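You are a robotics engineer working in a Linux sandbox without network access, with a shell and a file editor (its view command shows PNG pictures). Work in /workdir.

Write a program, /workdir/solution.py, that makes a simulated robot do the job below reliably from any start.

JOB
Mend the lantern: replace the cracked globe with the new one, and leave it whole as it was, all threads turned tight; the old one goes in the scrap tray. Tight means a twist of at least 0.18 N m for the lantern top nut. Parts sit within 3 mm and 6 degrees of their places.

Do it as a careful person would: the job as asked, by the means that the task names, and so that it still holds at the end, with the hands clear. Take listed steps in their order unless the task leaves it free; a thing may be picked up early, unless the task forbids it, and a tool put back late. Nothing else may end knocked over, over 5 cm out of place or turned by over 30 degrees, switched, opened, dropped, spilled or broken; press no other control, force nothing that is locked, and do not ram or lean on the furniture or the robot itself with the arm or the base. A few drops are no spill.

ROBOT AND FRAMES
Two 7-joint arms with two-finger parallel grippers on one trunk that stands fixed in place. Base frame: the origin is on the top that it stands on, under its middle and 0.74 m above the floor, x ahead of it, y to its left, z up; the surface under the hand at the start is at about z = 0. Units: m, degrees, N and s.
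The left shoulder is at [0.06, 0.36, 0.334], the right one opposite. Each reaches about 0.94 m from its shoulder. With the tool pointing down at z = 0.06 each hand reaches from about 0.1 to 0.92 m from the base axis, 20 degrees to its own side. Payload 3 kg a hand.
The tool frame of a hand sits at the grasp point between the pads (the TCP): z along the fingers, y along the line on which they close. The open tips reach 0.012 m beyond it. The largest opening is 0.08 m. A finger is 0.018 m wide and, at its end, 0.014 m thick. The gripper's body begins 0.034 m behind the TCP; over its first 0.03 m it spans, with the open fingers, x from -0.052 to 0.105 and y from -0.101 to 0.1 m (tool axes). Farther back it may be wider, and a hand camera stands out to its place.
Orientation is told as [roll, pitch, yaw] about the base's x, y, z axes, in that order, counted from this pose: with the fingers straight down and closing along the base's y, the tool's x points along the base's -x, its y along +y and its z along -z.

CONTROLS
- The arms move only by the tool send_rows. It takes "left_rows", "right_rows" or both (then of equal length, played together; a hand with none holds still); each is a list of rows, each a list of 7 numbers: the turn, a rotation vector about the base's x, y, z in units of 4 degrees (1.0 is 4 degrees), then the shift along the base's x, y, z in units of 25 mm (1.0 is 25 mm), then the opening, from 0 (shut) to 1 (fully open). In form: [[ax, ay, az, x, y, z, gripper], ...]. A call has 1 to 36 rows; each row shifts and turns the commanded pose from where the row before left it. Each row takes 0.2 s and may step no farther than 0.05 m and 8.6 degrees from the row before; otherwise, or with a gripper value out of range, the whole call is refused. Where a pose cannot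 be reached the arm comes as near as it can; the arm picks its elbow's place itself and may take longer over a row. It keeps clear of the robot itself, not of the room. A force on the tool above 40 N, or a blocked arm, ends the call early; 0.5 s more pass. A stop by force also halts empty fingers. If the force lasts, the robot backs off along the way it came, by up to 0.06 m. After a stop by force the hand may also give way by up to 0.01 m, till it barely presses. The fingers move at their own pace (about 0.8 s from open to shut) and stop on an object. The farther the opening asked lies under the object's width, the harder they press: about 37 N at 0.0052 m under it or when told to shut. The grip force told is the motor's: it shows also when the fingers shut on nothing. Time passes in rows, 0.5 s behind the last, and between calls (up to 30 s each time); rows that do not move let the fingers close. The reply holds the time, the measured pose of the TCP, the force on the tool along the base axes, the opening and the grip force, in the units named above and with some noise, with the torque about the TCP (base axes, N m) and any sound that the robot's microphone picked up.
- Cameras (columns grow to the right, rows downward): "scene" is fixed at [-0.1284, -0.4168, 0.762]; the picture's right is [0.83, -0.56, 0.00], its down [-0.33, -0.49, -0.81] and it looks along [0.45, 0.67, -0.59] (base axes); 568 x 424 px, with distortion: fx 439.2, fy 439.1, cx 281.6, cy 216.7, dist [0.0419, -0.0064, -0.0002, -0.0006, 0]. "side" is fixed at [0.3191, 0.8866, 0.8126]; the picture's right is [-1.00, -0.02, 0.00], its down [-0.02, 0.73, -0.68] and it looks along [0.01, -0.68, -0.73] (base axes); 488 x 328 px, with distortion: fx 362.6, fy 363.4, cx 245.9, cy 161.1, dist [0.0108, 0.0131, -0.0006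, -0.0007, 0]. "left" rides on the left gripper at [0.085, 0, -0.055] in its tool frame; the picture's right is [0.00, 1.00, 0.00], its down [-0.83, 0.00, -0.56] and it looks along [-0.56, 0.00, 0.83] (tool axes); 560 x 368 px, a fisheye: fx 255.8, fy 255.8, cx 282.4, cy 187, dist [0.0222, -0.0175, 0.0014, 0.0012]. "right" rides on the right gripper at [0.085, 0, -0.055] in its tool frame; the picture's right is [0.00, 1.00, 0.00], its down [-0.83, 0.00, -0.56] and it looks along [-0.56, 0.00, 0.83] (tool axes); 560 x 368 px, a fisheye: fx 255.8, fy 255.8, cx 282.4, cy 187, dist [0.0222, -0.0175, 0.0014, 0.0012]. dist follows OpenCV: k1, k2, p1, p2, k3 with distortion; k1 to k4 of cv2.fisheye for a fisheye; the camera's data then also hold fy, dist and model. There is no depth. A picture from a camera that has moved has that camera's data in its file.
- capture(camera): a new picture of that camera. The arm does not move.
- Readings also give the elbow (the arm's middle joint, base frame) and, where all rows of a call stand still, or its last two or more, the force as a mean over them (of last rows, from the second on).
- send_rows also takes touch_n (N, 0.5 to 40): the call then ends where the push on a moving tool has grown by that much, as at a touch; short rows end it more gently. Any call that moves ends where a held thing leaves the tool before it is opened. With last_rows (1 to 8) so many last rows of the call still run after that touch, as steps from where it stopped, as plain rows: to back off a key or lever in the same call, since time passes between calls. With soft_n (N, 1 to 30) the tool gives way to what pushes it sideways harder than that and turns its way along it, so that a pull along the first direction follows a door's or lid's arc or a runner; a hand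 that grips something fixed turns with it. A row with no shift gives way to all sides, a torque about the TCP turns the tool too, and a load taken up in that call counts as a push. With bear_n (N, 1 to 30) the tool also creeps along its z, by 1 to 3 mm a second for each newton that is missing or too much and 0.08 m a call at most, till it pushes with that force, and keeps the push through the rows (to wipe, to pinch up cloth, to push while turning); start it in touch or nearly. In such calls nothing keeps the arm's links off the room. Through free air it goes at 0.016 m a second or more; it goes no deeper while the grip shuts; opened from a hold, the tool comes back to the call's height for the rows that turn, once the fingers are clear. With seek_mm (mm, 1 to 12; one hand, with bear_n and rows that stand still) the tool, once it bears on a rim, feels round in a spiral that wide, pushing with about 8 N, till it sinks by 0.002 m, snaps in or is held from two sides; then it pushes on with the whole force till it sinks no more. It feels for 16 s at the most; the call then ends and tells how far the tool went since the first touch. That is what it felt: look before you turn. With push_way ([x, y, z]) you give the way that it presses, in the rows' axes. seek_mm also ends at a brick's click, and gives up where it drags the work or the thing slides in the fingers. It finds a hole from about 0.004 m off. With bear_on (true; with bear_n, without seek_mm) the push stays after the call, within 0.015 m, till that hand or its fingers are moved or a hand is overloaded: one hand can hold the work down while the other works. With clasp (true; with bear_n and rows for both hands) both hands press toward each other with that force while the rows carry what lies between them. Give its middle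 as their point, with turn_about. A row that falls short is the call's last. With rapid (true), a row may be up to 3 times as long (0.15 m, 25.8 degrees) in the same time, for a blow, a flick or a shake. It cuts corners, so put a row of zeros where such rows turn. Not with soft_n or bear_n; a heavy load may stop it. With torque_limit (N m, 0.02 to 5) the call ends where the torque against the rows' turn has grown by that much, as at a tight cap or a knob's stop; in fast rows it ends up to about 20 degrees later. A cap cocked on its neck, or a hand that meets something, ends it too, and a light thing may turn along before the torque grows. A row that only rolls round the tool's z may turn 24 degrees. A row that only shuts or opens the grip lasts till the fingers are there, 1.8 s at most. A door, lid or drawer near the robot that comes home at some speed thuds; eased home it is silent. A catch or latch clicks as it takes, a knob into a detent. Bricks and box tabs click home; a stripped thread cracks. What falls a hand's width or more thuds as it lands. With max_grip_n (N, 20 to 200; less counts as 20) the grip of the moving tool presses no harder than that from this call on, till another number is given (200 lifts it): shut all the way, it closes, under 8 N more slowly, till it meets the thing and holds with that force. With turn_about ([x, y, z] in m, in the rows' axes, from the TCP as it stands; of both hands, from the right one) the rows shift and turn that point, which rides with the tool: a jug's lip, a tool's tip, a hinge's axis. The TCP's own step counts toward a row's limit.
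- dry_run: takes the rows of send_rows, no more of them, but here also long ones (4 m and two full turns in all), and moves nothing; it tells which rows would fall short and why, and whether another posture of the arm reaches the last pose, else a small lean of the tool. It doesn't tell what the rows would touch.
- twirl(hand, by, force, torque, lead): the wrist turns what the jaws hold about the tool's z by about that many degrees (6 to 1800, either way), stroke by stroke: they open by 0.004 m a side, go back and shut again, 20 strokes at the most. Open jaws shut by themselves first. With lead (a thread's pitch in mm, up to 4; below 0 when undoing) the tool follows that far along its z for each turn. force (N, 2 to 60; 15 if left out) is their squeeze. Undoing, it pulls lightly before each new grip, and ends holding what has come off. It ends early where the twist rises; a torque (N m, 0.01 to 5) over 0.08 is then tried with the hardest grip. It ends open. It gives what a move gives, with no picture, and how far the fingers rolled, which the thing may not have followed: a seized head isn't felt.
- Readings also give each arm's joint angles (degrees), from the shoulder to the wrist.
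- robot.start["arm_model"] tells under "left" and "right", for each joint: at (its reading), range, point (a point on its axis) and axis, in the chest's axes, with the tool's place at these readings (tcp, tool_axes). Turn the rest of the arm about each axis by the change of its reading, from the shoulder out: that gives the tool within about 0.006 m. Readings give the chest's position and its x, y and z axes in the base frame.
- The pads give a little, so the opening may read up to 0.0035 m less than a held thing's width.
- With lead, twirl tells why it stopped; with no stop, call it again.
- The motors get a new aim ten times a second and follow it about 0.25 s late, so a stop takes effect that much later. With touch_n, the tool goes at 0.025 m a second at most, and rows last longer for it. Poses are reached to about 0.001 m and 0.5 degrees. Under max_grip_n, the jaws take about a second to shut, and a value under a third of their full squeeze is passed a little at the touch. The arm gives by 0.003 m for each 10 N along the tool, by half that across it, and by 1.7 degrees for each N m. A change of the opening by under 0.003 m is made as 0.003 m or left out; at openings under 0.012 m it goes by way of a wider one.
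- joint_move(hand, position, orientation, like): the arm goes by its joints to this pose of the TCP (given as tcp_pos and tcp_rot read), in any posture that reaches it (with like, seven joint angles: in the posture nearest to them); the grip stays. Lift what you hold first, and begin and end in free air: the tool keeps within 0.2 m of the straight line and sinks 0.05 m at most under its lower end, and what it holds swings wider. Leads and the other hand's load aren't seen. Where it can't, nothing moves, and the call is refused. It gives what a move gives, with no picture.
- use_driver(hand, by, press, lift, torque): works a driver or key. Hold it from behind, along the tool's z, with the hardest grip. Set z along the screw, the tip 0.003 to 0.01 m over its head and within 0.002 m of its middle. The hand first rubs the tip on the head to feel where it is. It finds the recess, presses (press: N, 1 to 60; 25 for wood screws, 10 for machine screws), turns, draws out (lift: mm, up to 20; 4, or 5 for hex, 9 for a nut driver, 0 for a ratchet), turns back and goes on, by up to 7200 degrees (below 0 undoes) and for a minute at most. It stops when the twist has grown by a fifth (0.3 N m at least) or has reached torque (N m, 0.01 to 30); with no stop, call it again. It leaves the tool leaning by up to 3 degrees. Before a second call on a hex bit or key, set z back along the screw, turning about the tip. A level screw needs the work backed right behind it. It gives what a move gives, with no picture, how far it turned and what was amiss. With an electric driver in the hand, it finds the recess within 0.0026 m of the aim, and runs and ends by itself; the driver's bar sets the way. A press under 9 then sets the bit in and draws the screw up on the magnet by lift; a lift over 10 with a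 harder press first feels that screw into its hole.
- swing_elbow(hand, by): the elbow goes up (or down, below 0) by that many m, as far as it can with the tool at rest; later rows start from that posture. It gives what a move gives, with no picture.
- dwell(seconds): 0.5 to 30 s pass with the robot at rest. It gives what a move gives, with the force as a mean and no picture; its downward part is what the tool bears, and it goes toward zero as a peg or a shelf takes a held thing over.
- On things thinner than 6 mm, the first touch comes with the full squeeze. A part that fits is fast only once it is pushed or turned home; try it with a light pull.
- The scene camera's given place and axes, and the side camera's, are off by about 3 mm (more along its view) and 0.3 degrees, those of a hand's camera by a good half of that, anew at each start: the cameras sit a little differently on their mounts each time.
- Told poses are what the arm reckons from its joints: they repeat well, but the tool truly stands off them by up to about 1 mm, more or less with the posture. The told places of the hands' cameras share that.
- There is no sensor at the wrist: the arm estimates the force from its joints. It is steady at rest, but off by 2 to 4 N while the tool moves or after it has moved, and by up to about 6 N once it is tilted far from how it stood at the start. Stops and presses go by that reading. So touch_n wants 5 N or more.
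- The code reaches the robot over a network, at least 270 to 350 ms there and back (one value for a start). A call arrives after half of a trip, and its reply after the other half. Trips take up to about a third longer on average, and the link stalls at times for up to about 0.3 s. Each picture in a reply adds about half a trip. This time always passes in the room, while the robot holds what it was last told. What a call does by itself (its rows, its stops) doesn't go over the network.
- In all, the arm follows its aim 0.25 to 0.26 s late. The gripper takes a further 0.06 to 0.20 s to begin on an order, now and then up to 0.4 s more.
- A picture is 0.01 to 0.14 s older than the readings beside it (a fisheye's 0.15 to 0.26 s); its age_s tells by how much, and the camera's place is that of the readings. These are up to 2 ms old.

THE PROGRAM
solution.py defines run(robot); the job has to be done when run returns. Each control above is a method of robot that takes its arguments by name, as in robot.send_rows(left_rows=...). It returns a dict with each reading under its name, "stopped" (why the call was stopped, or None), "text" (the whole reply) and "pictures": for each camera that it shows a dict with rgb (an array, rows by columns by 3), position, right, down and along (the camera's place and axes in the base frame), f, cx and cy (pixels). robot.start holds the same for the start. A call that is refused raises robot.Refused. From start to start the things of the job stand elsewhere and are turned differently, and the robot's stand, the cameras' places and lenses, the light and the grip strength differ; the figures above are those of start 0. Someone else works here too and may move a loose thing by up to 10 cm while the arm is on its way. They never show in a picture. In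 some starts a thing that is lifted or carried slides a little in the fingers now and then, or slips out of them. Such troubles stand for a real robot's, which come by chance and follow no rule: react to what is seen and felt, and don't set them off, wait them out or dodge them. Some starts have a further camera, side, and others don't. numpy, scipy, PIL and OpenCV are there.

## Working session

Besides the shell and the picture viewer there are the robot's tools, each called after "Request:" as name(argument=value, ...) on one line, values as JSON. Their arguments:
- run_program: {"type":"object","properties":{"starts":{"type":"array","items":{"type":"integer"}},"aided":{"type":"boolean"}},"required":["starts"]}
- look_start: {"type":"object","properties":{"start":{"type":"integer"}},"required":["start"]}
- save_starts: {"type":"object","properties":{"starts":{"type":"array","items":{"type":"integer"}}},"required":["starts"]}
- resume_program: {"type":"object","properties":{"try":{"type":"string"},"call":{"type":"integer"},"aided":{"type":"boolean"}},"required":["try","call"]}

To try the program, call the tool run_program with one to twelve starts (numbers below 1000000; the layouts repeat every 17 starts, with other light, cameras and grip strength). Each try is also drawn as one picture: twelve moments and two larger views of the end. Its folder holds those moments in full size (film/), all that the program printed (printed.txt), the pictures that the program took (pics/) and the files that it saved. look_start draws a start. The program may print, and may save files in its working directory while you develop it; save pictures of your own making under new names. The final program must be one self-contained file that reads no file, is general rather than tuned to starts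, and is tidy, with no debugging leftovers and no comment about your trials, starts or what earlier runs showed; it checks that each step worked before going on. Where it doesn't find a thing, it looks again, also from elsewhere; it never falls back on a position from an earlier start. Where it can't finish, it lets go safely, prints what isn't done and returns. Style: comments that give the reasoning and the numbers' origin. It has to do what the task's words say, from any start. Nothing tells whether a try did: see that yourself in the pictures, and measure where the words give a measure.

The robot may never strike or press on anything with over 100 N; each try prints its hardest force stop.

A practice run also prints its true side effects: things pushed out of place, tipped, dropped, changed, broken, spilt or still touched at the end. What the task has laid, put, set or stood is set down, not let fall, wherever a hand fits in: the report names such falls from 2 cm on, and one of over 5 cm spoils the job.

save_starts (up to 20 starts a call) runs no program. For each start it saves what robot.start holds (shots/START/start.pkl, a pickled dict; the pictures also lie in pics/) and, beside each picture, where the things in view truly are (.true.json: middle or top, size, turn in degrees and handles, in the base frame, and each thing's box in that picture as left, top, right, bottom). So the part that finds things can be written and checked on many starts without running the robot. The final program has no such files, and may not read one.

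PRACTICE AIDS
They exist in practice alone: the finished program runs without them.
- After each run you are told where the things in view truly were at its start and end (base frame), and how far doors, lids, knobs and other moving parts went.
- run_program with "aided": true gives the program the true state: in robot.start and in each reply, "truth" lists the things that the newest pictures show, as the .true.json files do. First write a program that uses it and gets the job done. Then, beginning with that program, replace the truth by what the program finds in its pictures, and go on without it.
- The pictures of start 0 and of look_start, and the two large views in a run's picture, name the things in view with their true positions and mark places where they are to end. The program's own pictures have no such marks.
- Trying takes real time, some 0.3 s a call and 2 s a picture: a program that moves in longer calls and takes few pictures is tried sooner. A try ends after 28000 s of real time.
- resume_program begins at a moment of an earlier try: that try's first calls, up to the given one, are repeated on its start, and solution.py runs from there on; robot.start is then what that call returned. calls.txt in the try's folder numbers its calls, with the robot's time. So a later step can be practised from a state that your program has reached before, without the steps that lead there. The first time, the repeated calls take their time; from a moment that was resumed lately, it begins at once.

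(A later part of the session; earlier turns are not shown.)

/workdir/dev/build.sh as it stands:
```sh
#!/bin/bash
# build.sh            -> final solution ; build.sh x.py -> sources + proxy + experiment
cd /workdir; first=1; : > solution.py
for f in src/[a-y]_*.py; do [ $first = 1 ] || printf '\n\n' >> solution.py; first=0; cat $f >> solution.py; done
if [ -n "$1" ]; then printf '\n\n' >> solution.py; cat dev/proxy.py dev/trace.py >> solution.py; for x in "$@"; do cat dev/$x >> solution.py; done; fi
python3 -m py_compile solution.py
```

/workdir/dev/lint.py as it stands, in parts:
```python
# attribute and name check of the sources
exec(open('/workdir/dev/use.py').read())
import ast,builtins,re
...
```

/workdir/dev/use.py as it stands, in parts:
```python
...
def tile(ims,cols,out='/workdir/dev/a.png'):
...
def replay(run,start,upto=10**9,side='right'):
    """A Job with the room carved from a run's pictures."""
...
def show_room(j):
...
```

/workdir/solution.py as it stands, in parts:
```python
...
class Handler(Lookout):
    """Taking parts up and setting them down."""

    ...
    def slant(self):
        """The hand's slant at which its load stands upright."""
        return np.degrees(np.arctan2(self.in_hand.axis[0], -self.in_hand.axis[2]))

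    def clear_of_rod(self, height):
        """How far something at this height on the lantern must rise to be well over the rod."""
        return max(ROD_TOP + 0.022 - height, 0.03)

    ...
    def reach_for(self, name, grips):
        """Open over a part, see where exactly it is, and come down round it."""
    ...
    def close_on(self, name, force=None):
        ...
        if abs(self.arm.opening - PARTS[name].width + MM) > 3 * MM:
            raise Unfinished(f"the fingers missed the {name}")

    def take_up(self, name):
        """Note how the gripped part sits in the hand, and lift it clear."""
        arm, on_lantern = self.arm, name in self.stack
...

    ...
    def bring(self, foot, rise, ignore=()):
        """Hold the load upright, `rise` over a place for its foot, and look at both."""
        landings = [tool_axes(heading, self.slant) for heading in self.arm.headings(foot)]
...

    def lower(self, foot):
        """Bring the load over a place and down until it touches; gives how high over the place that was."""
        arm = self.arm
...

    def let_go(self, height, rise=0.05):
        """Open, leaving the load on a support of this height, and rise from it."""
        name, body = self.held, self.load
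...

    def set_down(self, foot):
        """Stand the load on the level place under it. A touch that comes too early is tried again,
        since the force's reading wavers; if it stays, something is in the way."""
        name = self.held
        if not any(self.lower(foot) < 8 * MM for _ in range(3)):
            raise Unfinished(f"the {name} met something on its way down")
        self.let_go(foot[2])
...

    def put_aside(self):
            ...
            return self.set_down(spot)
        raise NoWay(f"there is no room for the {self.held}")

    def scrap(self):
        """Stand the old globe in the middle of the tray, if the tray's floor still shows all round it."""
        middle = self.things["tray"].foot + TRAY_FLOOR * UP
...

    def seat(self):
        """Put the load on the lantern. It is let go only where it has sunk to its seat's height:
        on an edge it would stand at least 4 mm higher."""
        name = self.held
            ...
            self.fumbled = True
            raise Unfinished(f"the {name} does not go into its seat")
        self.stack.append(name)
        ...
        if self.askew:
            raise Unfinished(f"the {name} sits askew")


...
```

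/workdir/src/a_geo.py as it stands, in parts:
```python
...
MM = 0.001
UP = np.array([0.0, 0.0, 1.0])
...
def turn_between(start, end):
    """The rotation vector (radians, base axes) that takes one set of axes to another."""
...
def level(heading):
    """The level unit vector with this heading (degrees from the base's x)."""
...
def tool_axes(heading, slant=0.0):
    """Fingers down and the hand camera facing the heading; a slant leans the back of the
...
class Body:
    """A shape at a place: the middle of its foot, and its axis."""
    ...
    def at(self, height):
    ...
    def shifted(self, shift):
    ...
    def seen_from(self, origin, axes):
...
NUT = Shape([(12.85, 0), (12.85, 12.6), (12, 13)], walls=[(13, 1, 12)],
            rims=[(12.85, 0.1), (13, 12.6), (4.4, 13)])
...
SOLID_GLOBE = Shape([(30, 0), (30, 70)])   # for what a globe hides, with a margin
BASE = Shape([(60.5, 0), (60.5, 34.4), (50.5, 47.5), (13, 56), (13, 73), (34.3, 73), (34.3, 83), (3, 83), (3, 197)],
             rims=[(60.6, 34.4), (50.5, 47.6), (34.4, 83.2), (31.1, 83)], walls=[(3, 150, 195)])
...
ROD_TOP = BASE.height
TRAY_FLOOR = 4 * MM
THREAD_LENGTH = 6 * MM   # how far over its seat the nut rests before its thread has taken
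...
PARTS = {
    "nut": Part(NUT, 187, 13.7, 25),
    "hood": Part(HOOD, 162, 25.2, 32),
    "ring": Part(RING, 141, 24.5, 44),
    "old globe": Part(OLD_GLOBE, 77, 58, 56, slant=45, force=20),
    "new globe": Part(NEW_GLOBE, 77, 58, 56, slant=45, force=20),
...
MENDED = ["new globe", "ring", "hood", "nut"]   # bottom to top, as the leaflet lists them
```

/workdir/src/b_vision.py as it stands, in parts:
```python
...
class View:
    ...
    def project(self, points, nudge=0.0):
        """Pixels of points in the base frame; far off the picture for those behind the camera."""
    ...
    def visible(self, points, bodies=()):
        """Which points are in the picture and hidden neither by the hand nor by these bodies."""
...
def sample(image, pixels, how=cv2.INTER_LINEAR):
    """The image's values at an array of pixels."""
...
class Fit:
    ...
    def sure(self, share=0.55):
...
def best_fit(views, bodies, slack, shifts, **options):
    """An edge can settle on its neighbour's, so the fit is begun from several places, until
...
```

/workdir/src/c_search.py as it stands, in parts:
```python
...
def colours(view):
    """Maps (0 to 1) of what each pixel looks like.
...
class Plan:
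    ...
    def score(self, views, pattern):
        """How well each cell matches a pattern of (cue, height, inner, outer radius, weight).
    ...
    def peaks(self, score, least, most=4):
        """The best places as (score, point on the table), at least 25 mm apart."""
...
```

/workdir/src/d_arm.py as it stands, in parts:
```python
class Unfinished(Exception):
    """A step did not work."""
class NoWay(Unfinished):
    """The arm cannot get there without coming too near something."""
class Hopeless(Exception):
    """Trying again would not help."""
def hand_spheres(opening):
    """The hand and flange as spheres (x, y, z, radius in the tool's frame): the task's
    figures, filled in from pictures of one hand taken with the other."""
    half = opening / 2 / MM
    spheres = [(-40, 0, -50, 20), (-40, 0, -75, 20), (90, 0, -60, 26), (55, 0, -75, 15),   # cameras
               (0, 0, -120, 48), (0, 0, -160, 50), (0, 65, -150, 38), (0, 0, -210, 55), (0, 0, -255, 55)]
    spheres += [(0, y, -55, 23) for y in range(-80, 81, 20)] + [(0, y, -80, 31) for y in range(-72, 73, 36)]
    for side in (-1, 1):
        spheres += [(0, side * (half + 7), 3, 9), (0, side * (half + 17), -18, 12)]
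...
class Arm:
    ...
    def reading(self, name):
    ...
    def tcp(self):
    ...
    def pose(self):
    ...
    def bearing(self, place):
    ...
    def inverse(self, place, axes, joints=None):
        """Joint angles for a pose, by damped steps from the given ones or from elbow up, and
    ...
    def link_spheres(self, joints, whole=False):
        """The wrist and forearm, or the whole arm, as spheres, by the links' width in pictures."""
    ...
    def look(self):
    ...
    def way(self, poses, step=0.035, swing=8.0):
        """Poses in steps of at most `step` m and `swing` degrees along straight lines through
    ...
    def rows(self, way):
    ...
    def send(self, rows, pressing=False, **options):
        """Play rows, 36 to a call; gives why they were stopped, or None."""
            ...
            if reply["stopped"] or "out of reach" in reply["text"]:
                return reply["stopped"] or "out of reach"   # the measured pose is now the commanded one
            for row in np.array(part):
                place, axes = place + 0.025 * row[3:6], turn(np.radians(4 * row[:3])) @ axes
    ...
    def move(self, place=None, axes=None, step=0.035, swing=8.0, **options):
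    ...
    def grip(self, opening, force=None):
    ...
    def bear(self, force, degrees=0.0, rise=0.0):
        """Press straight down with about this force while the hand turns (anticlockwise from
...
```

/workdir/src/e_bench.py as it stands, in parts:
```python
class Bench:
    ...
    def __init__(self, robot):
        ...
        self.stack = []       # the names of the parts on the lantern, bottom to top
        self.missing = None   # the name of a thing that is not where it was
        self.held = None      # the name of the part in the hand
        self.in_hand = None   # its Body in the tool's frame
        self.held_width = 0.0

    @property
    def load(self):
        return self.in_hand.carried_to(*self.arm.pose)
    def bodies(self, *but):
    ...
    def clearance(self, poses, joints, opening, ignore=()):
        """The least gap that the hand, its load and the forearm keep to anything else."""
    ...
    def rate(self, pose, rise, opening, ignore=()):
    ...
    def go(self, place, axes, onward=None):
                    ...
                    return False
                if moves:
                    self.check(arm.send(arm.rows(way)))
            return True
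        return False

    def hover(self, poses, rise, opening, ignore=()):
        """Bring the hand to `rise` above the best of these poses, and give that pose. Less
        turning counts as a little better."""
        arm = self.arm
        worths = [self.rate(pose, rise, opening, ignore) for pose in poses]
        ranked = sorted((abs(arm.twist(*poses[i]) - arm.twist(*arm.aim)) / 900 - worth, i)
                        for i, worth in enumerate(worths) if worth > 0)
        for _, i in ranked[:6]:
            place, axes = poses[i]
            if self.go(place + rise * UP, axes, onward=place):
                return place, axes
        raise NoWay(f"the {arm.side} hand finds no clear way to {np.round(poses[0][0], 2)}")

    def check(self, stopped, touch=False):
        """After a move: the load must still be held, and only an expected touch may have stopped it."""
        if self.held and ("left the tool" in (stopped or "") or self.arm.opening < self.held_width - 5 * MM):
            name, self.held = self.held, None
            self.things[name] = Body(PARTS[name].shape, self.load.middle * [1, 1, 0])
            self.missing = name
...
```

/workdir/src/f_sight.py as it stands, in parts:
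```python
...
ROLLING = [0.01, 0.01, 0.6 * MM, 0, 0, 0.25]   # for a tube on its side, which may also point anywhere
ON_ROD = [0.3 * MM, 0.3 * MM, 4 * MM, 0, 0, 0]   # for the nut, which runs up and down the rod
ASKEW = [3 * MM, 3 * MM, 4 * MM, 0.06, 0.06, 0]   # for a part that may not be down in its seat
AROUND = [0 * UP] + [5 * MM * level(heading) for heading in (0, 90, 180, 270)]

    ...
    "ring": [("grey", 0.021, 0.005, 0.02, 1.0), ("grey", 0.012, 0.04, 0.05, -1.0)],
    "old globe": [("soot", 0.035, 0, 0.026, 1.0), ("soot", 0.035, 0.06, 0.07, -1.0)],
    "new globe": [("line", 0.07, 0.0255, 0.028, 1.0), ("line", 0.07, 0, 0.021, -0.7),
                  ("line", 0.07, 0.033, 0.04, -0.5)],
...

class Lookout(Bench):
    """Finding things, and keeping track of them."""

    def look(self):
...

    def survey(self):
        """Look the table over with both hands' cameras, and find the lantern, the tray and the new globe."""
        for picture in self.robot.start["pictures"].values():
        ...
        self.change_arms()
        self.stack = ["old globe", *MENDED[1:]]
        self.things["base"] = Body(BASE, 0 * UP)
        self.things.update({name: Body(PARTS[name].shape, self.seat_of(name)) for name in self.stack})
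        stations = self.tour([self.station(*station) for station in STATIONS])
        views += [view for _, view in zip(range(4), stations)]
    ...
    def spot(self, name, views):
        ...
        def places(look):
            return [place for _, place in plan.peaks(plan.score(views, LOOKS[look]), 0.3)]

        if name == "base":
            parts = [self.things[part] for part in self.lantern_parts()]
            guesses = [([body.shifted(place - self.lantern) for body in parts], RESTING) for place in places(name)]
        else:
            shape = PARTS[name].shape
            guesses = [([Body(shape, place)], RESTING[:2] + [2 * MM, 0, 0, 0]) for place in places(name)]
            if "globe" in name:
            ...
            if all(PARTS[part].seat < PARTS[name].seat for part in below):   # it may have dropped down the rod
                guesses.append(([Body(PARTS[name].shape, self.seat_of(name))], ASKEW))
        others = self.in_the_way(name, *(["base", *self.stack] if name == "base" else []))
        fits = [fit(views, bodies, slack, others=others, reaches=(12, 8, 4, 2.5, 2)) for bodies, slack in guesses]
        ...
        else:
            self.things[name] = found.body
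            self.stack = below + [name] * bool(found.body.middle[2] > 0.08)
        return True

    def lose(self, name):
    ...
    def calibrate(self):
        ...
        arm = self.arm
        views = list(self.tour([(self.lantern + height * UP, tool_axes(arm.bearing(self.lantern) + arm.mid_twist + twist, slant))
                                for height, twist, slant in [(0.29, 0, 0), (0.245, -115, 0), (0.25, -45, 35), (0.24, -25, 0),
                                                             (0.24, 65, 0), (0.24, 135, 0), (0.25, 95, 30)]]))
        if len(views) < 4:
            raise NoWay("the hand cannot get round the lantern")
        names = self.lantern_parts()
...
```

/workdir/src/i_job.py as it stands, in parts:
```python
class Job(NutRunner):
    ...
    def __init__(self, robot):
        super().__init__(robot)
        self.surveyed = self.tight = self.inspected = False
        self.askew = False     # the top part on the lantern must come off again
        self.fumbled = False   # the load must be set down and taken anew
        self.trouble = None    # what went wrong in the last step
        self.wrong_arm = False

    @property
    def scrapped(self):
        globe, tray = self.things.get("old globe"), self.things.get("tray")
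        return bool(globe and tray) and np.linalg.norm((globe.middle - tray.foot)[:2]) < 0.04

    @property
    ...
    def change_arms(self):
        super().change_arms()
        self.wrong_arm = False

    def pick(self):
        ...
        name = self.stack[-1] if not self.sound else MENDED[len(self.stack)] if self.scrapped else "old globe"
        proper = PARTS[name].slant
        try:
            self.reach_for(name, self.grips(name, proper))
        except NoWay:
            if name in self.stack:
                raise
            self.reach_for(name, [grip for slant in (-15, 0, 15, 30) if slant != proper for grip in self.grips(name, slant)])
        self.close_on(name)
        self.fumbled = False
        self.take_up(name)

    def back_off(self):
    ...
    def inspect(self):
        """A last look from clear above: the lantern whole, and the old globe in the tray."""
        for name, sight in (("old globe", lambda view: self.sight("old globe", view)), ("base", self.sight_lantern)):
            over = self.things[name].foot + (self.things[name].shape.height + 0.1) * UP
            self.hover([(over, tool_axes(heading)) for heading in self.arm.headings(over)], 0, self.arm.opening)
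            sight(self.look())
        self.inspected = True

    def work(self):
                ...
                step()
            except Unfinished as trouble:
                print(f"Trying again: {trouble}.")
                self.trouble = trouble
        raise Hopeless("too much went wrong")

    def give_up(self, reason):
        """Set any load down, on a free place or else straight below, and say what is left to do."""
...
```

```bash
cd /workdir && cp -r src dev/src_020 && python3 - <<'E'
import re
def sub(f,a,b,n=1):
    s=open(f).read(); assert s.count(a)>=1,(f,a); assert n is None or s.count(a)==n,(f,a,s.count(a)); open(f,'w').write(s.replace(a,b))
# --- arm
sub('src/d_arm.py','''    figures, filled in from pictures of one hand taken with the other."""
    half = opening / 2 / MM
    spheres = [(-40, 0, -50, 20), (-40, 0, -75, 20), (90, 0, -60, 26), (55, 0, -75, 15),   # cameras
               (0, 0, -120, 48), (0, 0, -160, 50), (0, 65, -150, 38), (0, 0, -210, 55), (0, 0, -255, 55)]
    spheres += [(0, y, -55, 23) for y in range(-80, 81, 20)] + [(0, y, -80, 31) for y in range(-72, 73, 36)]
''','''    figures, filled in from pictures of one hand taken with the other. All but the fingers'
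    are some 5 mm too large, because spheres leave a box's corners bare."""
    half = opening / 2 / MM
    spheres = [(-40, 0, -50, 24), (-40, 0, -75, 24), (90, 0, -60, 30), (55, 0, -75, 20),   # cameras
               (0, 0, -120, 53), (0, 0, -160, 55), (0, 65, -150, 43), (0, 0, -210, 59), (0, 0, -255, 59)]
    spheres += [(0, y, -56, 27) for y in range(-80, 81, 20)] + [(0, y, -88, 39) for y in range(-78, 79, 26)]
''')
sub('src/d_arm.py','''                return reply["stopped"] or "out of reach"   # the measured pose is now the commanded one
''','''                # The measured pose is now the commanded one.
                return (reply["stopped"] or "out of reach").split(" (")[0]
''')
# --- bench
sub('src/e_bench.py','''        self.held_width = 0.0
''','''        self.held_width = 0.0
        self.chosen = []      # the poses that the present step has chosen
        self.shunned = []     # those of steps that went wrong
''')
sub('src/e_bench.py','''                if moves:
                    self.check(arm.send(arm.rows(way)))
''','''                if moves:
                    close = piece is down and self.clearance(way, [], arm.opening) < 0.02
                    self.check(arm.send(arm.rows(way), **({"touch_n": 12} if close else {})))
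''')
sub('src/e_bench.py','''        """Bring the hand to `rise` above the best of these poses, and give that pose. Less
        turning counts as a little better."""
        arm = self.arm
        worths = [self.rate(pose, rise, opening, ignore) for pose in poses]
        ranked = sorted((abs(arm.twist(*poses[i]) - arm.twist(*arm.aim)) / 900 - worth, i)
                        for i, worth in enumerate(worths) if worth > 0)
        for _, i in ranked[:6]:
            place, axes = poses[i]
            if self.go(place + rise * UP, axes, onward=place):
                return place, axes
''','''        """Bring the hand to `rise` above the best of these poses, and give that pose. Less
        turning counts as a little better, and each mishap in a like pose as clearly worse."""
        arm = self.arm

        def drawbacks(place, axes):
            mishaps = sum(np.linalg.norm(place - a) < 0.03 and np.linalg.norm(turn_between(axes, r)) < 0.45
                          for a, r in self.shunned)
            return abs(arm.twist(place, axes) - arm.twist(*arm.aim)) / 900 + 0.6 * mishaps

        worths = [self.rate(pose, rise, opening, ignore) for pose in poses]
        ranked = sorted((drawbacks(*poses[i]) - worth, i) for i, worth in enumerate(worths) if worth > 0)
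        for _, i in ranked[:6]:
            place, axes = poses[i]
            self.chosen.append(poses[i])
            if self.go(place + rise * UP, axes, onward=place):
                return place, axes
''')
# --- sight
sub('src/f_sight.py','''ON_ROD = [0.3 * MM, 0.3 * MM, 4 * MM, 0, 0, 0]   # for the nut, which runs up and down the rod
ASKEW = [3 * MM, 3 * MM, 4 * MM, 0.06, 0.06, 0]   # for a part that may not be down in its seat
''','''ON_ROD = [0.3 * MM, 0.3 * MM, 4 * MM, 0, 0, 0]   # for a part whose hole runs up and down the rod
''')
sub('src/f_sight.py','''        self.stack = ["old globe", *MENDED[1:]]
        self.things["base"] = Body(BASE, 0 * UP)
        self.things.update({name: Body(PARTS[name].shape, self.seat_of(name)) for name in self.stack})
''','''        self.stack = ["old globe", *MENDED[1:]]
        self.things["base"] = Body(BASE, 0 * UP)
        self.things.update({name: self.seated(name) for name in self.stack})
''')
sub('src/f_sight.py','''    def survey(self):
''','''    def seated(self, name):
        return Body(PARTS[name].shape, self.seat_of(name))

    def in_tray(self, place):
        """Whether a place is over the tray's floor, however the tray is turned."""
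        return "tray" in self.things and np.linalg.norm((place - self.things["tray"].foot)[:2]) < 0.06

    def survey(self):
''')
sub('src/f_sight.py','''            return [place for _, place in plan.peaks(plan.score(views, LOOKS[look]), 0.3)]
''','''            return [place + TRAY_FLOOR * self.in_tray(place) * UP
                    for _, place in plan.peaks(plan.score(views, LOOKS[look]), 0.3)]
''')
sub('src/f_sight.py','''RESTING[:2] + [2 * MM, 0, 0, 0]) for''','''RESTING) for''')
sub('src/f_sight.py','''                guesses.append(([Body(PARTS[name].shape, self.seat_of(name))], ASKEW))
''','''                rest = self.seated(name).shifted(THREAD_LENGTH * UP * (name == "nut"))
                guesses.append(([rest], RESTING if "globe" in name else ON_ROD))
''')
sub('src/f_sight.py','''            self.things[name] = found.body
            self.stack = below + [name] * bool(found.body.middle[2] > 0.08)
        return True
''','''            dropped_on = bool(found.body.middle[2] > 0.08)
            self.things[name], self.stack = found.body, below + [name] * dropped_on
            self.askew = self.askew or dropped_on   # it may have caught on an edge
        return True
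''')
sub('src/f_sight.py','''        views = list(self.tour([(self.lantern + height * UP, tool_axes(arm.bearing(self.lantern) + arm.mid_twist + twist, slant))
                                for height, twist, slant in [(0.29, 0, 0), (0.245, -115, 0), (0.25, -45, 35), (0.24, -25, 0),
                                                             (0.24, 65, 0), (0.24, 135, 0), (0.25, 95, 30)]]))
        if len(views) < 4:
''','''        middle = arm.bearing(self.lantern) + arm.mid_twist
        views = list(self.tour([(self.lantern + height * UP, tool_axes(middle + twist, slant))
                                for height, twist, slant in ROUND_LANTERN]))
        if len(views) < 3:
''')
sub('src/f_sight.py','''

class Lookout(Bench):''','''# Close looks at the lantern, as (height, twist, slant); the first, high one shows what stands round it.
ROUND_LANTERN = [(0.29, 0, 0), (0.245, -115, 0), (0.25, -45, 35), (0.24, -25, 0), (0.24, 65, 0), (0.24, 135, 0),
                 (0.25, 95, 30)]


class Lookout(Bench):''')
sub('src/e_bench.py','''        self.missing = None   #''','''        self.askew = False    # the top one is not surely in its seat, and must come off again
        self.missing = None   #''')
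E
cat > src/g_hands.py <<'E'
# Where to try next when a part comes down on an edge, in mm forward and sideways from the hand:
# once more as it is, then on a grid as fine as a hole's lead-in (some 1.3 mm). One camera judges
# sideways twice as well as along its view, so the grid is longer that way.
PECKS = [(0, 0), (0, 0), (1.3, 0), (-1.3, 0), (0, 1.3), (0, -1.3), (2.6, 0), (-2.6, 0),
         (1.6, 1.5), (-1.6, -1.5), (1.6, -1.5), (-1.6, 1.5), (3.9, 0), (-3.9, 0), (0, 2.7), (0, -2.7)]
# Where a load may have slid to between the pads, in mm forward and up.
SLIDES = [(0, 0), (0, -4), (4, 0), (-4, 0), (4, -4), (-4, -4)]


class Handler(Lookout):
    """Taking parts up and setting them down."""

    def __init__(self, robot):
        super().__init__(robot)
        self.fumbled = False   # the load must be set down and taken anew
        self.misfit = None     # the name of a part that did not go into its seat

    @property
    def slant(self):
        """The hand's slant at which its load stands upright."""
        return np.degrees(np.arctan2(self.in_hand.axis[0], -self.in_hand.axis[2]))

    @property
    def level_axes(self):
        """Forward, along the jaws' line of closing, and up."""
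        across = self.arm.axes[:, 1]
        return np.column_stack([np.cross(across, UP), across, UP])

    def clear_of_rod(self, height):
        """How far something at this height on the lantern must rise to be well over the rod."""
        return max(ROD_TOP + 0.022 - height, 0.03)

    def grips(self, name, slants):
        body = self.things[name]
        return [(body.at(PARTS[name].grip), tool_axes(heading, slant))
                for slant in slants for heading in self.arm.headings(body.foot)]

    def look_over(self, name, grips):
        """Open over a part and see where exactly it is; gives the TCP's place for the grip."""
        arm, on_lantern = self.arm, name in self.stack
        arm.asked = min(PARTS[name].width + 0.026, 0.08)
        rise = max(0.05, on_lantern * self.clear_of_rod(grips[0][0][2] - 0.012))
        place, _ = self.hover(grips, rise, arm.asked, ["base", *self.stack] if on_lantern else [name])
        expected, view = self.things[name], self.look()
        if on_lantern:
            self.sight_on_lantern(name, view)
        else:
            self.sight(name, view)
        return place + self.things[name].middle - expected.middle

    def sight_on_lantern(self, name, view):
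        """Fit the lantern and its top part; gives how high that stands over its seat. The new
        globe's rim does not show against the pale gallery, but the gallery holds it within 3 mm."""
        self.sight_lantern(view)
        if name != "new globe":
            self.sight(name, view, RESTING if name == "old globe" else ON_ROD)
        return self.things[name].foot[2] - self.seat_of(name)[2]

    def close_on(self, name, place, force=None):
        """Come straight down round a part and close. The pads give, so a right grip reads up to
        3.5 mm under the part's width."""
        self.move(np.r_[place[:2], self.arm.aim[0][2]])
        self.move(place, step=5 * MM, touch_n=8)
        self.arm.grip(0, force or PARTS[name].force)
        if abs(self.arm.opening - PARTS[name].width + MM) > 3 * MM:
            raise Unfinished(f"the fingers missed the {name}")

    def take_up(self, name):
        """Note how the gripped part sits in the hand, and lift it clear."""
        arm, on_lantern = self.arm, name in self.stack
        body = self.things.pop(name).seen_from(*arm.pose)
        self.stack = [part for part in self.stack if part != name]
        self.askew, self.fumbled = self.askew and not on_lantern, False
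        # The jaws have centred and squared it across their line of closing.
        self.in_hand = Body(body.shape, body.foot * [1, 0, 1], body.axis * [1, 0, 1])
        self.held, self.held_width = name, arm.opening
        self.sight_load(self.look(), [2 * MM, MM, MM], SLIDES[:1])
        self.rise(self.clear_of_rod(self.load.foot[2]) if on_lantern else 0.03, step=6 * MM)

    def sight_load(self, view, slack=(3 * MM, MM, 3 * MM), slides=SLIDES):
        """Fit the load anew; it may have slid to any side between the pads."""
        axes = self.level_axes
        found = best_fit([view], [self.load], [*slack, 0, 0, 0], [axes @ [x, 0, z] * MM for x, z in slides],
                         frame=axes, others=self.bodies(), reaches=(8, 4, 2.5, 2))
        if found.sure():
            self.in_hand = found.body.seen_from(*self.arm.pose)

    def bring(self, foot, rise, ignore=()):
        """Hold the load upright, `rise` over a place for its foot, and look at both."""
        landings = [tool_axes(heading, self.slant) for heading in self.arm.headings(foot)]
        self.hover([(foot - axes @ self.in_hand.foot, axes) for axes in landings], rise, self.arm.opening, ignore)
        view = self.look()
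        self.sight_load(view)
        return view

    def lower(self, foot):
        """Bring the load over a place and down until it touches; gives how high over the place that was."""
        arm = self.arm
        place = foot - arm.aim[1] @ self.in_hand.foot
        self.move(np.r_[place[:2], arm.aim[0][2]])
        self.check(arm.move(place - 5 * MM * UP, step=2 * MM, touch_n=6), touch=True)
        return self.load.foot[2] - foot[2]

    def let_go(self, height, rise=0.05):
        """Open, leaving the load on a support of this height, and rise from it."""
        name, body = self.held, self.load
        self.arm.grip(self.held_width + 0.025)
        self.held, self.things[name] = None, Body(PARTS[name].shape, np.r_[body.foot[:2], height])
        self.rise(rise)

    def set_down(self, foot):
        """Stand the load on the level place under it. A touch that comes too early is tried again,
        since the force's reading wavers; if it stays, something is in the way."""
        name = self.held
        if not any(self.lower(foot) < 8 * MM for _ in range(3)):
            raise Unfinished(f"the {name} met something on its way down")
        self.let_go(foot[2])
        self.sight(name, self.look())

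    def put_aside(self):
        for spot in self.free_spots(self.in_hand.shape.radius, self.lantern):
            try:
                self.bring(spot, 0.03)
            except NoWay:
                continue
            return self.set_down(spot)
        raise NoWay(f"there is no room for the {self.held}")

    def scrap(self):
        """Stand the old globe in the middle of the tray, if the tray's floor still shows all round it."""
        middle = self.things["tray"].foot + TRAY_FLOOR * UP
        view = self.bring(middle, 0.05, ["tray"])
        floor = middle + 0.04 * np.array([level(heading) for heading in range(0, 360, 10)])
        floor = floor[view.visible(floor, [Body(SOLID_GLOBE, self.load.foot, self.load.axis)])]
        if len(floor) and sample(colours(view)["yellow"], view.project(floor)).mean() < 0.7:
            self.lose("tray")
        self.set_down(middle)

    def seat(self):
        """Put the load on the lantern. It is let go only where it has sunk to its seat's height:
        on an edge it would stand at least 4 mm higher."""
        name = self.held
        loose = THREAD_LENGTH * (name == "nut")
        rise = self.clear_of_rod(self.seat_of(name)[2] + loose)
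        self.sight_lantern(self.bring(self.seat_of(name) + loose * UP, rise, ["base", *self.stack]))
        foot = self.seat_of(name) + loose * UP
        for peck in PECKS:
            if abs(self.lower(foot + self.level_axes[:, :2] @ peck * MM)) < 2.2 * MM:
                break
            self.rise(4 * MM)
            self.sight_load(self.look())
        else:
            # If a fresh grip has not helped either, the fault lies with the part underneath.
            self.askew = self.misfit == name and bool(self.stack)
            self.misfit, self.fumbled = name, True
            raise Unfinished(f"the {name} does not go into its seat")
        self.stack.append(name)
        self.misfit, self.askew = None, True
        self.let_go(foot[2], max(0.05, self.clear_of_rod(self.arm.tcp[2] - 0.012)))
        self.things[name] = self.seated(name).shifted(loose * UP)
        if abs(self.sight_on_lantern(name, self.look()) - loose) > 3 * MM:
            raise Unfinished(f"the {name} sits askew")
        self.things[name], self.askew = self.seated(name).shifted(loose * UP), False
E
cat > src/h_nut.py <<'E'
PITCH = MM
TIGHT = 0.18          # N m, as the task asks
PRESS = 20            # N; the lantern is so light that without a press it would turn with the nut
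TURNING_GRIP = 18.5 * MM   # the TCP over the nut's foot: the pads may slide 5 mm before they meet the hood


class NutRunner(Handler):
    """Undoing and tightening the nut, in strokes of the wrist that press the lantern onto the table."""

    def __init__(self, robot):
        super().__init__(robot)
        self.tight = False

    def sweep(self):
        """The ends of the widest range of headings in which the hand is free to turn the nut."""
        place, headings = self.seat_of("nut") + PARTS["nut"].grip * UP, self.arm.headings(self.lantern)
        free = [self.rate((place, tool_axes(heading)), 0.04, 0.04, ["base", *self.stack]) > 0 for heading in headings]
        labels, count = ndimage.label(free)
        widest = max((headings[labels == label] for label in range(1, count + 1)), key=len, default=[])
        if len(widest) < 7:
            raise NoWay("the hand has no room to turn the nut")
        return widest[0], widest[-1]

    def sight_nut(self, heading):
        """Look at the nut from just over it; gives how far it stands over its seat, to about 1 mm."""
        self.arm.asked = 0.042
        if not self.go(self.seat_of("nut") + 0.06 * UP, tool_axes(heading)):
            raise NoWay("the hand cannot get over the nut")
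        return self.sight_on_lantern("nut", self.look())

    def grip_nut(self, height, force):
        """Close on the rod's axis, with the TCP so high over the nut's foot."""
        self.close_on("nut", np.r_[self.lantern[:2], self.things["nut"].foot[2] + height], force)

    def release_nut(self):
        self.check(self.arm.bear(0))
        self.arm.grip(0.042)
        self.rise(0.04)

    def stroke(self, degrees):
        self.check(self.arm.bear(PRESS) or self.arm.bear(PRESS, degrees, PITCH * degrees / 360))

    def nut_is_free(self):
        """Lift the nut a little and see whether the lantern stays behind; if not, set both back."""
        lift, names = 6 * MM, self.lantern_parts()
        self.rise(lift, step=2 * MM)
        found = best_fit([self.look()], [self.things[name] for name in names], ON_ROD, [0 * UP, lift * UP],
                         others=self.bodies(*names), reaches=(6, 3, 2))
        if found.sure(0.45) and found.body.foot[2] - self.lantern[2] < lift / 2:
            return True
        self.rise(-lift, step=2 * MM)
        self.release_nut()
        return False

    def take_nut_off(self):
        """Undo what is left of the thread and most of a turn more; after that, half a turn at a
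        time. More would be no better: a nut that is turned on and on over the thread's end binds."""
        first, last = self.sweep()
        self.tight = False
        left = THREAD_LENGTH - max(self.sight_nut(first), 0)
        for degrees in (360 * left / PITCH + 300 if left > MM else 0, 180, 180, 180):
            strokes = int(np.ceil(degrees / (last - first)))
            for _ in range(strokes):
                self.grip_nut(TURNING_GRIP, 200)
                self.stroke(degrees / strokes)
                self.release_nut()
                self.sight_nut(first)
            self.grip_nut(PARTS["nut"].grip, 200)
            if self.nut_is_free():
                self.things["nut"] = Body(NUT, self.arm.tcp - PARTS["nut"].grip * UP)
                return self.take_up("nut")
            self.sight_nut(first)
        raise Unfinished("the nut does not come off")

    def turn_home(self, degrees, twists):
        """Turn the nut on in small steps; gives the twist at which it came to its stop, or None.

        The twist's reading wavers by 0.1 N m, too much to go by alone. But when the nut stops, the
        pads ride up on its corners, which opens the jaws by about 1 mm and takes some 0.4 N m."""
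        arm = self.arm
        self.check(arm.bear(PRESS))
        widths = [arm.opening]
        twists.append(arm.reading("moment")[2])
        for _ in range(int(degrees / 7)):
            self.check(arm.bear(PRESS, -7))
            widths.append(arm.opening)
            twists.append(arm.reading("moment")[2])
            twist = max(twists[-min(len(widths), 6):]) - np.median(twists)
            if widths[-1] > min(widths) + 0.7 * MM and twist > TIGHT:
                return twist
        return None

    def tighten(self):
        """Run the nut down, in long strokes while it is over 2 mm from its seat, until two strokes
        in a row have met its stop. The squeeze is kept to 32 N, so that at the stop the pads slip
        before the lantern does."""
        (first, last), twists, stops = self.sweep(), [], []
        for _ in range(int(10 * 360 / (last - first))):
            height = self.sight_nut(last)
            if len(stops) == 2:
                break
            self.grip_nut(TURNING_GRIP, 32)
            far = height > 2 * MM and not stops
            twist = self.stroke(first - last) if far else self.turn_home(last - first, twists)
            self.release_nut()
            stops = stops + [twist] if twist else []
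        self.tight = len(stops) == 2 and height < 2.5 * MM
        if not self.tight:
            self.askew = True
            raise Unfinished("the nut does not run down to its seat")
        print(f"The nut is tight: it stood a twist of {stops[0]:.2f} and then of {stops[1]:.2f} N m.")
E
python3 - <<'E'
def sub(f,a,b,n=1):
    s=open(f).read(); assert s.count(a)==n,(f,a,s.count(a)); open(f,'w').write(s.replace(a,b))
f='/workdir/src/i_job.py'
sub(f,'''        self.surveyed = self.tight = self.inspected = False
        self.askew = False     # the top part on the lantern must come off again
        self.fumbled = False   # the load must be set down and taken anew
        self.trouble = None    # what went wrong in the last step
        self.wrong_arm = False
''','''        self.surveyed = self.inspected = False
        self.trouble = None      # what went wrong in the last step
        self.wrong_arm = False   # the working arm has found no way
        self.changes = 0
''')
sub(f,'''        globe, tray = self.things.get("old globe"), self.things.get("tray")
        return bool(globe and tray) and np.linalg.norm((globe.middle - tray.foot)[:2]) < 0.04
''','''        return "old globe" in self.things and self.in_tray(self.things["old globe"].middle)
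''')
sub(f,'''        super().change_arms()
        self.wrong_arm = False
''','''        self.changes += 1
        if self.changes > 6:
            raise Hopeless("neither arm finds a way")
        super().change_arms()
        self.wrong_arm = False
''')
sub(f,'''        proper = PARTS[name].slant
        try:
            self.reach_for(name, self.grips(name, proper))
        except NoWay:
            if name in self.stack:
                raise
            self.reach_for(name, [grip for slant in (-15, 0, 15, 30) if slant != proper for grip in self.grips(name, slant)])
        self.close_on(name)
        self.fumbled = False
        self.take_up(name)
''','''        try:
            place = self.look_over(name, self.grips(name, [PARTS[name].slant]))
        except NoWay:
            if name in self.stack:
                raise
            place = self.look_over(name, self.grips(name, {-15, 0, 15, 30} - {PARTS[name].slant}))
        self.close_on(name, place)
        self.take_up(name)
''')
sub(f,'''        """A last look from clear above: the lantern whole, and the old globe in the tray."""
        for name, sight in (("old globe", lambda view: self.sight("old globe", view)), ("base", self.sight_lantern)):
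            over = self.things[name].foot + (self.things[name].shape.height + 0.1) * UP
            self.hover([(over, tool_axes(heading)) for heading in self.arm.headings(over)], 0, self.arm.opening)
            sight(self.look())
        self.inspected = True
''','''        """A last look at the old globe in the tray, and at the lantern from clear above."""
        self.look_over("old globe", self.grips("old globe", [0, 25, 45]))
        over = self.lantern + (ROD_TOP + 0.1) * UP
        self.hover([(over, tool_axes(heading)) for heading in self.arm.headings(over)], 0, self.arm.opening)
        self.sight_lantern(self.look())
        self.inspected = True
''')
sub(f,'''            try:
                step()
            except Unfinished as trouble:
                print(f"Trying again: {trouble}.")
                self.trouble = trouble
''','''            self.chosen = []
            try:
                step()
            except Unfinished as trouble:
                print(f"Trying again: {trouble}.")
                self.trouble = trouble
                self.shunned += self.chosen
''')
E
cd /workdir; python3 dev/lint.py; dev/build.sh full.py
```

```text
(no output)
```

```bash
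cd /workdir && python3 - <<'E'
def sub(f,a,b,n=1):
    s=open(f).read(); assert s.count(a)==n,(f,a,s.count(a)); open(f,'w').write(s.replace(a,b))
f='/workdir/src/h_nut.py'
sub(f,'and most of a turn more;','and a turn more;')
sub(f,'(360 * left / PITCH + 300 if left > MM else 0,','(360 * (left / PITCH + 1) if left > MM else 0,')
sub(f,'for _ in range(int(10 * 360 / (last - first))):','for _ in range(int(12 * 360 / (last - first))):')
sub(f,'''            far = height > 2 * MM and not stops
            twist = self.stroke(first - last) if far else self.turn_home(last - first, twists)
            self.release_nut()
            stops = stops + [twist] if twist else []
''','''            if height > 2 * MM and not stops:
                self.stroke(first - last)
            else:
                twist = self.turn_home(last - first, twists)
                stops = stops + [twist] if twist else []
            self.release_nut()
''')
E
cat > dev/t12.py <<'E'
exec(open('/workdir/dev/use.py').read())
for run,s in [('012_start%d'%s,s) for s in (0,1,2,3,4,6,8,9,10,11,13,14)]+[('018_start5',5)]:
    try: j=replay(run,s,70)
    except Exception as e: print(s,repr(e)); continue
    j.arm,j.other=j.other,j.arm; j.arm.aim=j.arm.pose
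    out=[]
    for slant in (45,30,15,0):
        out.append('%d:'%slant+''.join('.' if r<0 else str(min(int(r*5),9)) for r in [j.rate(p,0.05,0.08,['new globe']) for p in j.grips('new globe',[slant])]))
    j.stack=[]
    print(s,j.arm.side,*out,'sweep',np.diff(j.sweep()))
E
python3 dev/t12.py
```

```text
0 right 45:................... 30:....5.........56654 15:766776..56667776776 0:8887776.56875..6776 sweep [270.]
1 right 45:6.................. 30:................... 15:................... 0:................... sweep [270.]
2 right 45:.......6........... 30:565....6.......56.. 15:9889998655678778976 0:6556897666899888997 sweep [270.]
3 right 45:67.7............... 30:.566............... 15:..5................ 0:..........6666..... sweep [270.]
4 right 45:................... 30:................... 15:.......65...65..... 0:65.....65...65..... sweep [270.]
6 right 45:67....986.......... 30:6787689876......... 15:6787668876......... 0:5555..5555..5555555 sweep [270.]
8 right 45:..........6885..... 30:..........578656664 15:.5.56......66....66 0:7777775...........5 sweep [270.]
9 right 45:................... 30:887....5........... 15:86568765....655566. 0:6...676...678777876 sweep [270.]
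10 right 45:................... 30:666................ 15:...57.............. 0:................... sweep [270.]
11 right 45:...........5....... 30:...........5....... 15:................... 0:................... sweep [210.]
13 right 45:65.....765......... 30:6786568765........2 15:6776568765.......5. 0:666..5666...6666666 sweep [270.]
14 right 45:......56........... 30:......665.......... 15:...66...66......... 0:................... sweep [270.]
5 right 45:999997.68.......... 30:99999999866....7663 15:9999999999999999999 0:9999999999999999999 sweep [270.]
```

```bash
cd /workdir && cat > dev/t13.py <<'E'
exec(open('/workdir/dev/use.py').read())
import sys
ims=[]
for s in (0,9,10,4):
    j=replay('012_start%d'%s,s,70)
    j.arm,j.other=j.other,j.arm; j.arm.aim=j.arm.pose
    print('S',s,'other',np.degrees(j.other.joints).round(),'mid',j.arm.mid_twist)
    for (p,ax),h in zip(j.grips('new globe',[45]),j.arm.headings(j.things['new globe'].foot)):
        q,m=j.arm.inverse(p,ax)
        hand=hand_spheres(0.08); S=np.vstack([np.column_stack([p+dz*UP+hand[:,:3]@ax.T,hand[:,3]]) for dz in (0,.02,.05)]); L=j.arm.link_spheres(q)
        o=j.other.link_spheres(j.other.joints,True)
        f=lambda S:[round(1e3*x.min()) for x in (j.room.gap(S[:,:3])-S[:,3],j.things['base'].gap(S[:,:3])-S[:,3],j.things['tray'].gap(S[:,:3])-S[:,3],(np.linalg.norm(S[:,None,:3]-o[:,:3],axis=-1)-o[:,3]-0.02).min(1)-S[:,3])]
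        if s in(0,9): print('  h%4d m%3d'%(h,m),'hand room/base/tray/other',f(S),'links',f(L))
    ims.append(show_room(j))
tile(ims,2)
E
python3 dev/t13.py
```

```text
S 0 other [-34. -12. -17. 112.  -4.  79.   3.] mid 45.0
  h -15 m 58 hand room/base/tray/other [90, -21, 61, 88] links [157, 30, 150, 169]
  h   0 m 59 hand room/base/tray/other [91, -46, 63, 88] links [157, 6, 161, 160]
  h  14 m 56 hand room/base/tray/other [94, -36, 71, 65] links [142, -11, 178, 143]
  h  29 m 52 hand room/base/tray/other [76, -7, 84, 45] links [120, -13, 196, 119]
  h  44 m 49 hand room/base/tray/other [56, -12, 99, 22] links [92, 3, 216, 89]
  h  59 m 47 hand room/base/tray/other [34, -20, 107, 5] links [60, 28, 232, 55]
  h  74 m 46 hand room/base/tray/other [19, -12, 118, -13] links [25, 57, 240, 20]
  h  89 m 47 hand room/base/tray/other [-1, -6, 129, -30] links [-10, 85, 246, -12]
  h 104 m 49 hand room/base/tray/other [-23, 13, 141, -55] links [-35, 110, 250, -33]
  h 119 m 52 hand room/base/tray/other [-49, 19, 129, -94] links [-40, 130, 244, -36]
  h 134 m 56 hand room/base/tray/other [-65, 26, 117, -101] links [-47, 145, 233, -22]
  h 149 m 59 hand room/base/tray/other [-65, 35, 107, -68] links [-35, 154, 218, 4]
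  h 164 m 58 hand room/base/tray/other [-65, 46, 99, -23] links [-6, 156, 200, 34]
  h 179 m 52 hand room/base/tray/other [-20, 58, 84, -4] links [-1, 153, 183, 65]
  h 194 m 48 hand room/base/tray/other [-19, 53, 70, 1] links [7, 143, 170, 90]
  h 209 m 45 hand room/base/tray/other [-43, 42, 63, 16] links [25, 127, 168, 100]
  h 224 m  2 hand room/base/tray/other [-15, 32, 61, 38] links [-23, 140, 113, 173]
  h 239 m -1 hand room/base/tray/other [31, 23, 63, 59] links [6, 159, 50, 213]
  h 254 m -1 hand room/base/tray/other [67, 17, 68, 81] links [9, 163, 37, 218]
S 9 other [-24. -13. -27. 112.  -6.  79.   4.] mid 45.0
  h -37 m 54 hand room/base/tray/other [-2, 32, 68, 286] links [71, 119, 168, 361]
  h -22 m 60 hand room/base/tray/other [-26, 42, 79, 288] links [46, 129, 184, 364]
  h  -7 m 59 hand room/base/tray/other [-33, 53, 96, 290] links [30, 134, 202, 357]
  h   7 m 56 hand room/base/tray/other [-29, 42, 106, 283] links [22, 133, 220, 340]
  h  22 m 53 hand room/base/tray/other [-53, 31, 115, 261] links [-4, 119, 235, 316]
  h  37 m 51 hand room/base/tray/other [-60, 21, 126, 240] links [-16, 103, 245, 288]
  h  52 m 50 hand room/base/tray/other [-52, 13, 138, 219] links [-12, 85, 247, 258]
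  h  67 m 51 hand room/base/tray/other [-26, 8, 136, 205] links [13, 68, 248, 224]
  h  82 m 53 hand room/base/tray/other [17, -6, 124, 184] links [45, 56, 243, 192]
  h  97 m 56 hand room/base/tray/other [38, -12, 113, 162] links [79, 31, 230, 169]
  h 112 m 59 hand room/base/tray/other [54, -23, 104, 125] links [104, 6, 214, 157]
  h 127 m 61 hand room/base/tray/other [63, -25, 92, 103] links [88, -14, 196, 158]
  h 142 m 54 hand room/base/tray/other [73, -32, 77, 99] links [75, -23, 179, 172]
  h 157 m 48 hand room/base/tray/other [84, -30, 67, 116] links [72, -18, 165, 195]
  h 172 m 44 hand room/base/tray/other [67, -55, 62, 149] links [77, -3, 157, 221]
  h 187 m 44 hand room/base/tray/other [53, -28, 63, 191] links [85, 12, 161, 240]
  h 202 m -1 hand room/base/tray/other [64, -8, 66, 202] links [-21, 63, 113, 243]
  h 217 m -1 hand room/base/tray/other [59, -26, 67, 214] links [32, 86, 50, 277]
  h 232 m -1 hand room/base/tray/other [53, -22, 61, 233] links [96, 86, 37, 325]
S 10 other [-35. -12. -16. 112.  -3.  79.   2.] mid 45.0
S 4 other [-26. -12. -24. 112.  -5.  79.   4.] mid 45.0
```

View /workdir/dev/a.png

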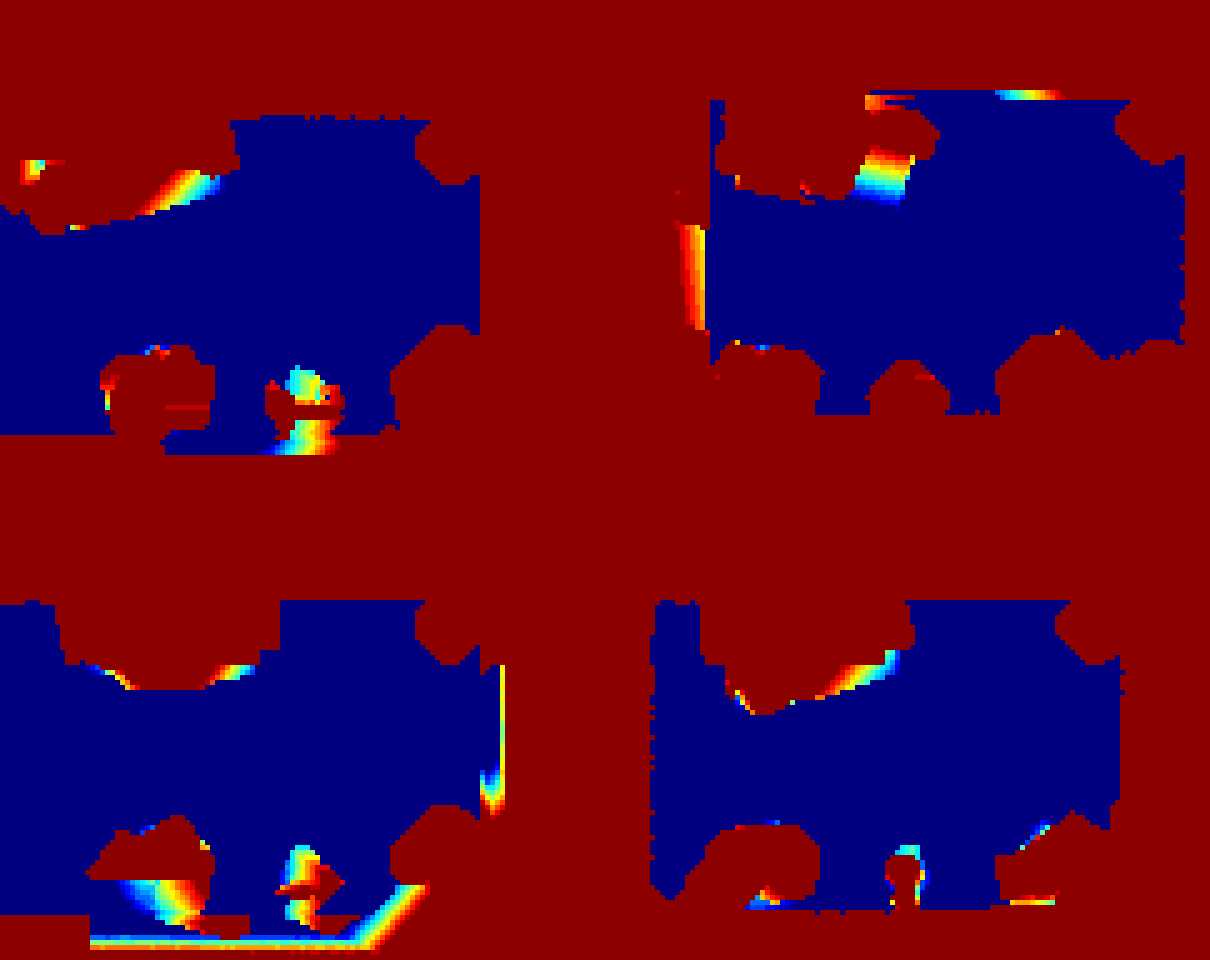

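```bash
cd /workdir && python3 dev/lint.py; dev/build.sh full.py
```

```text
(no output)
```

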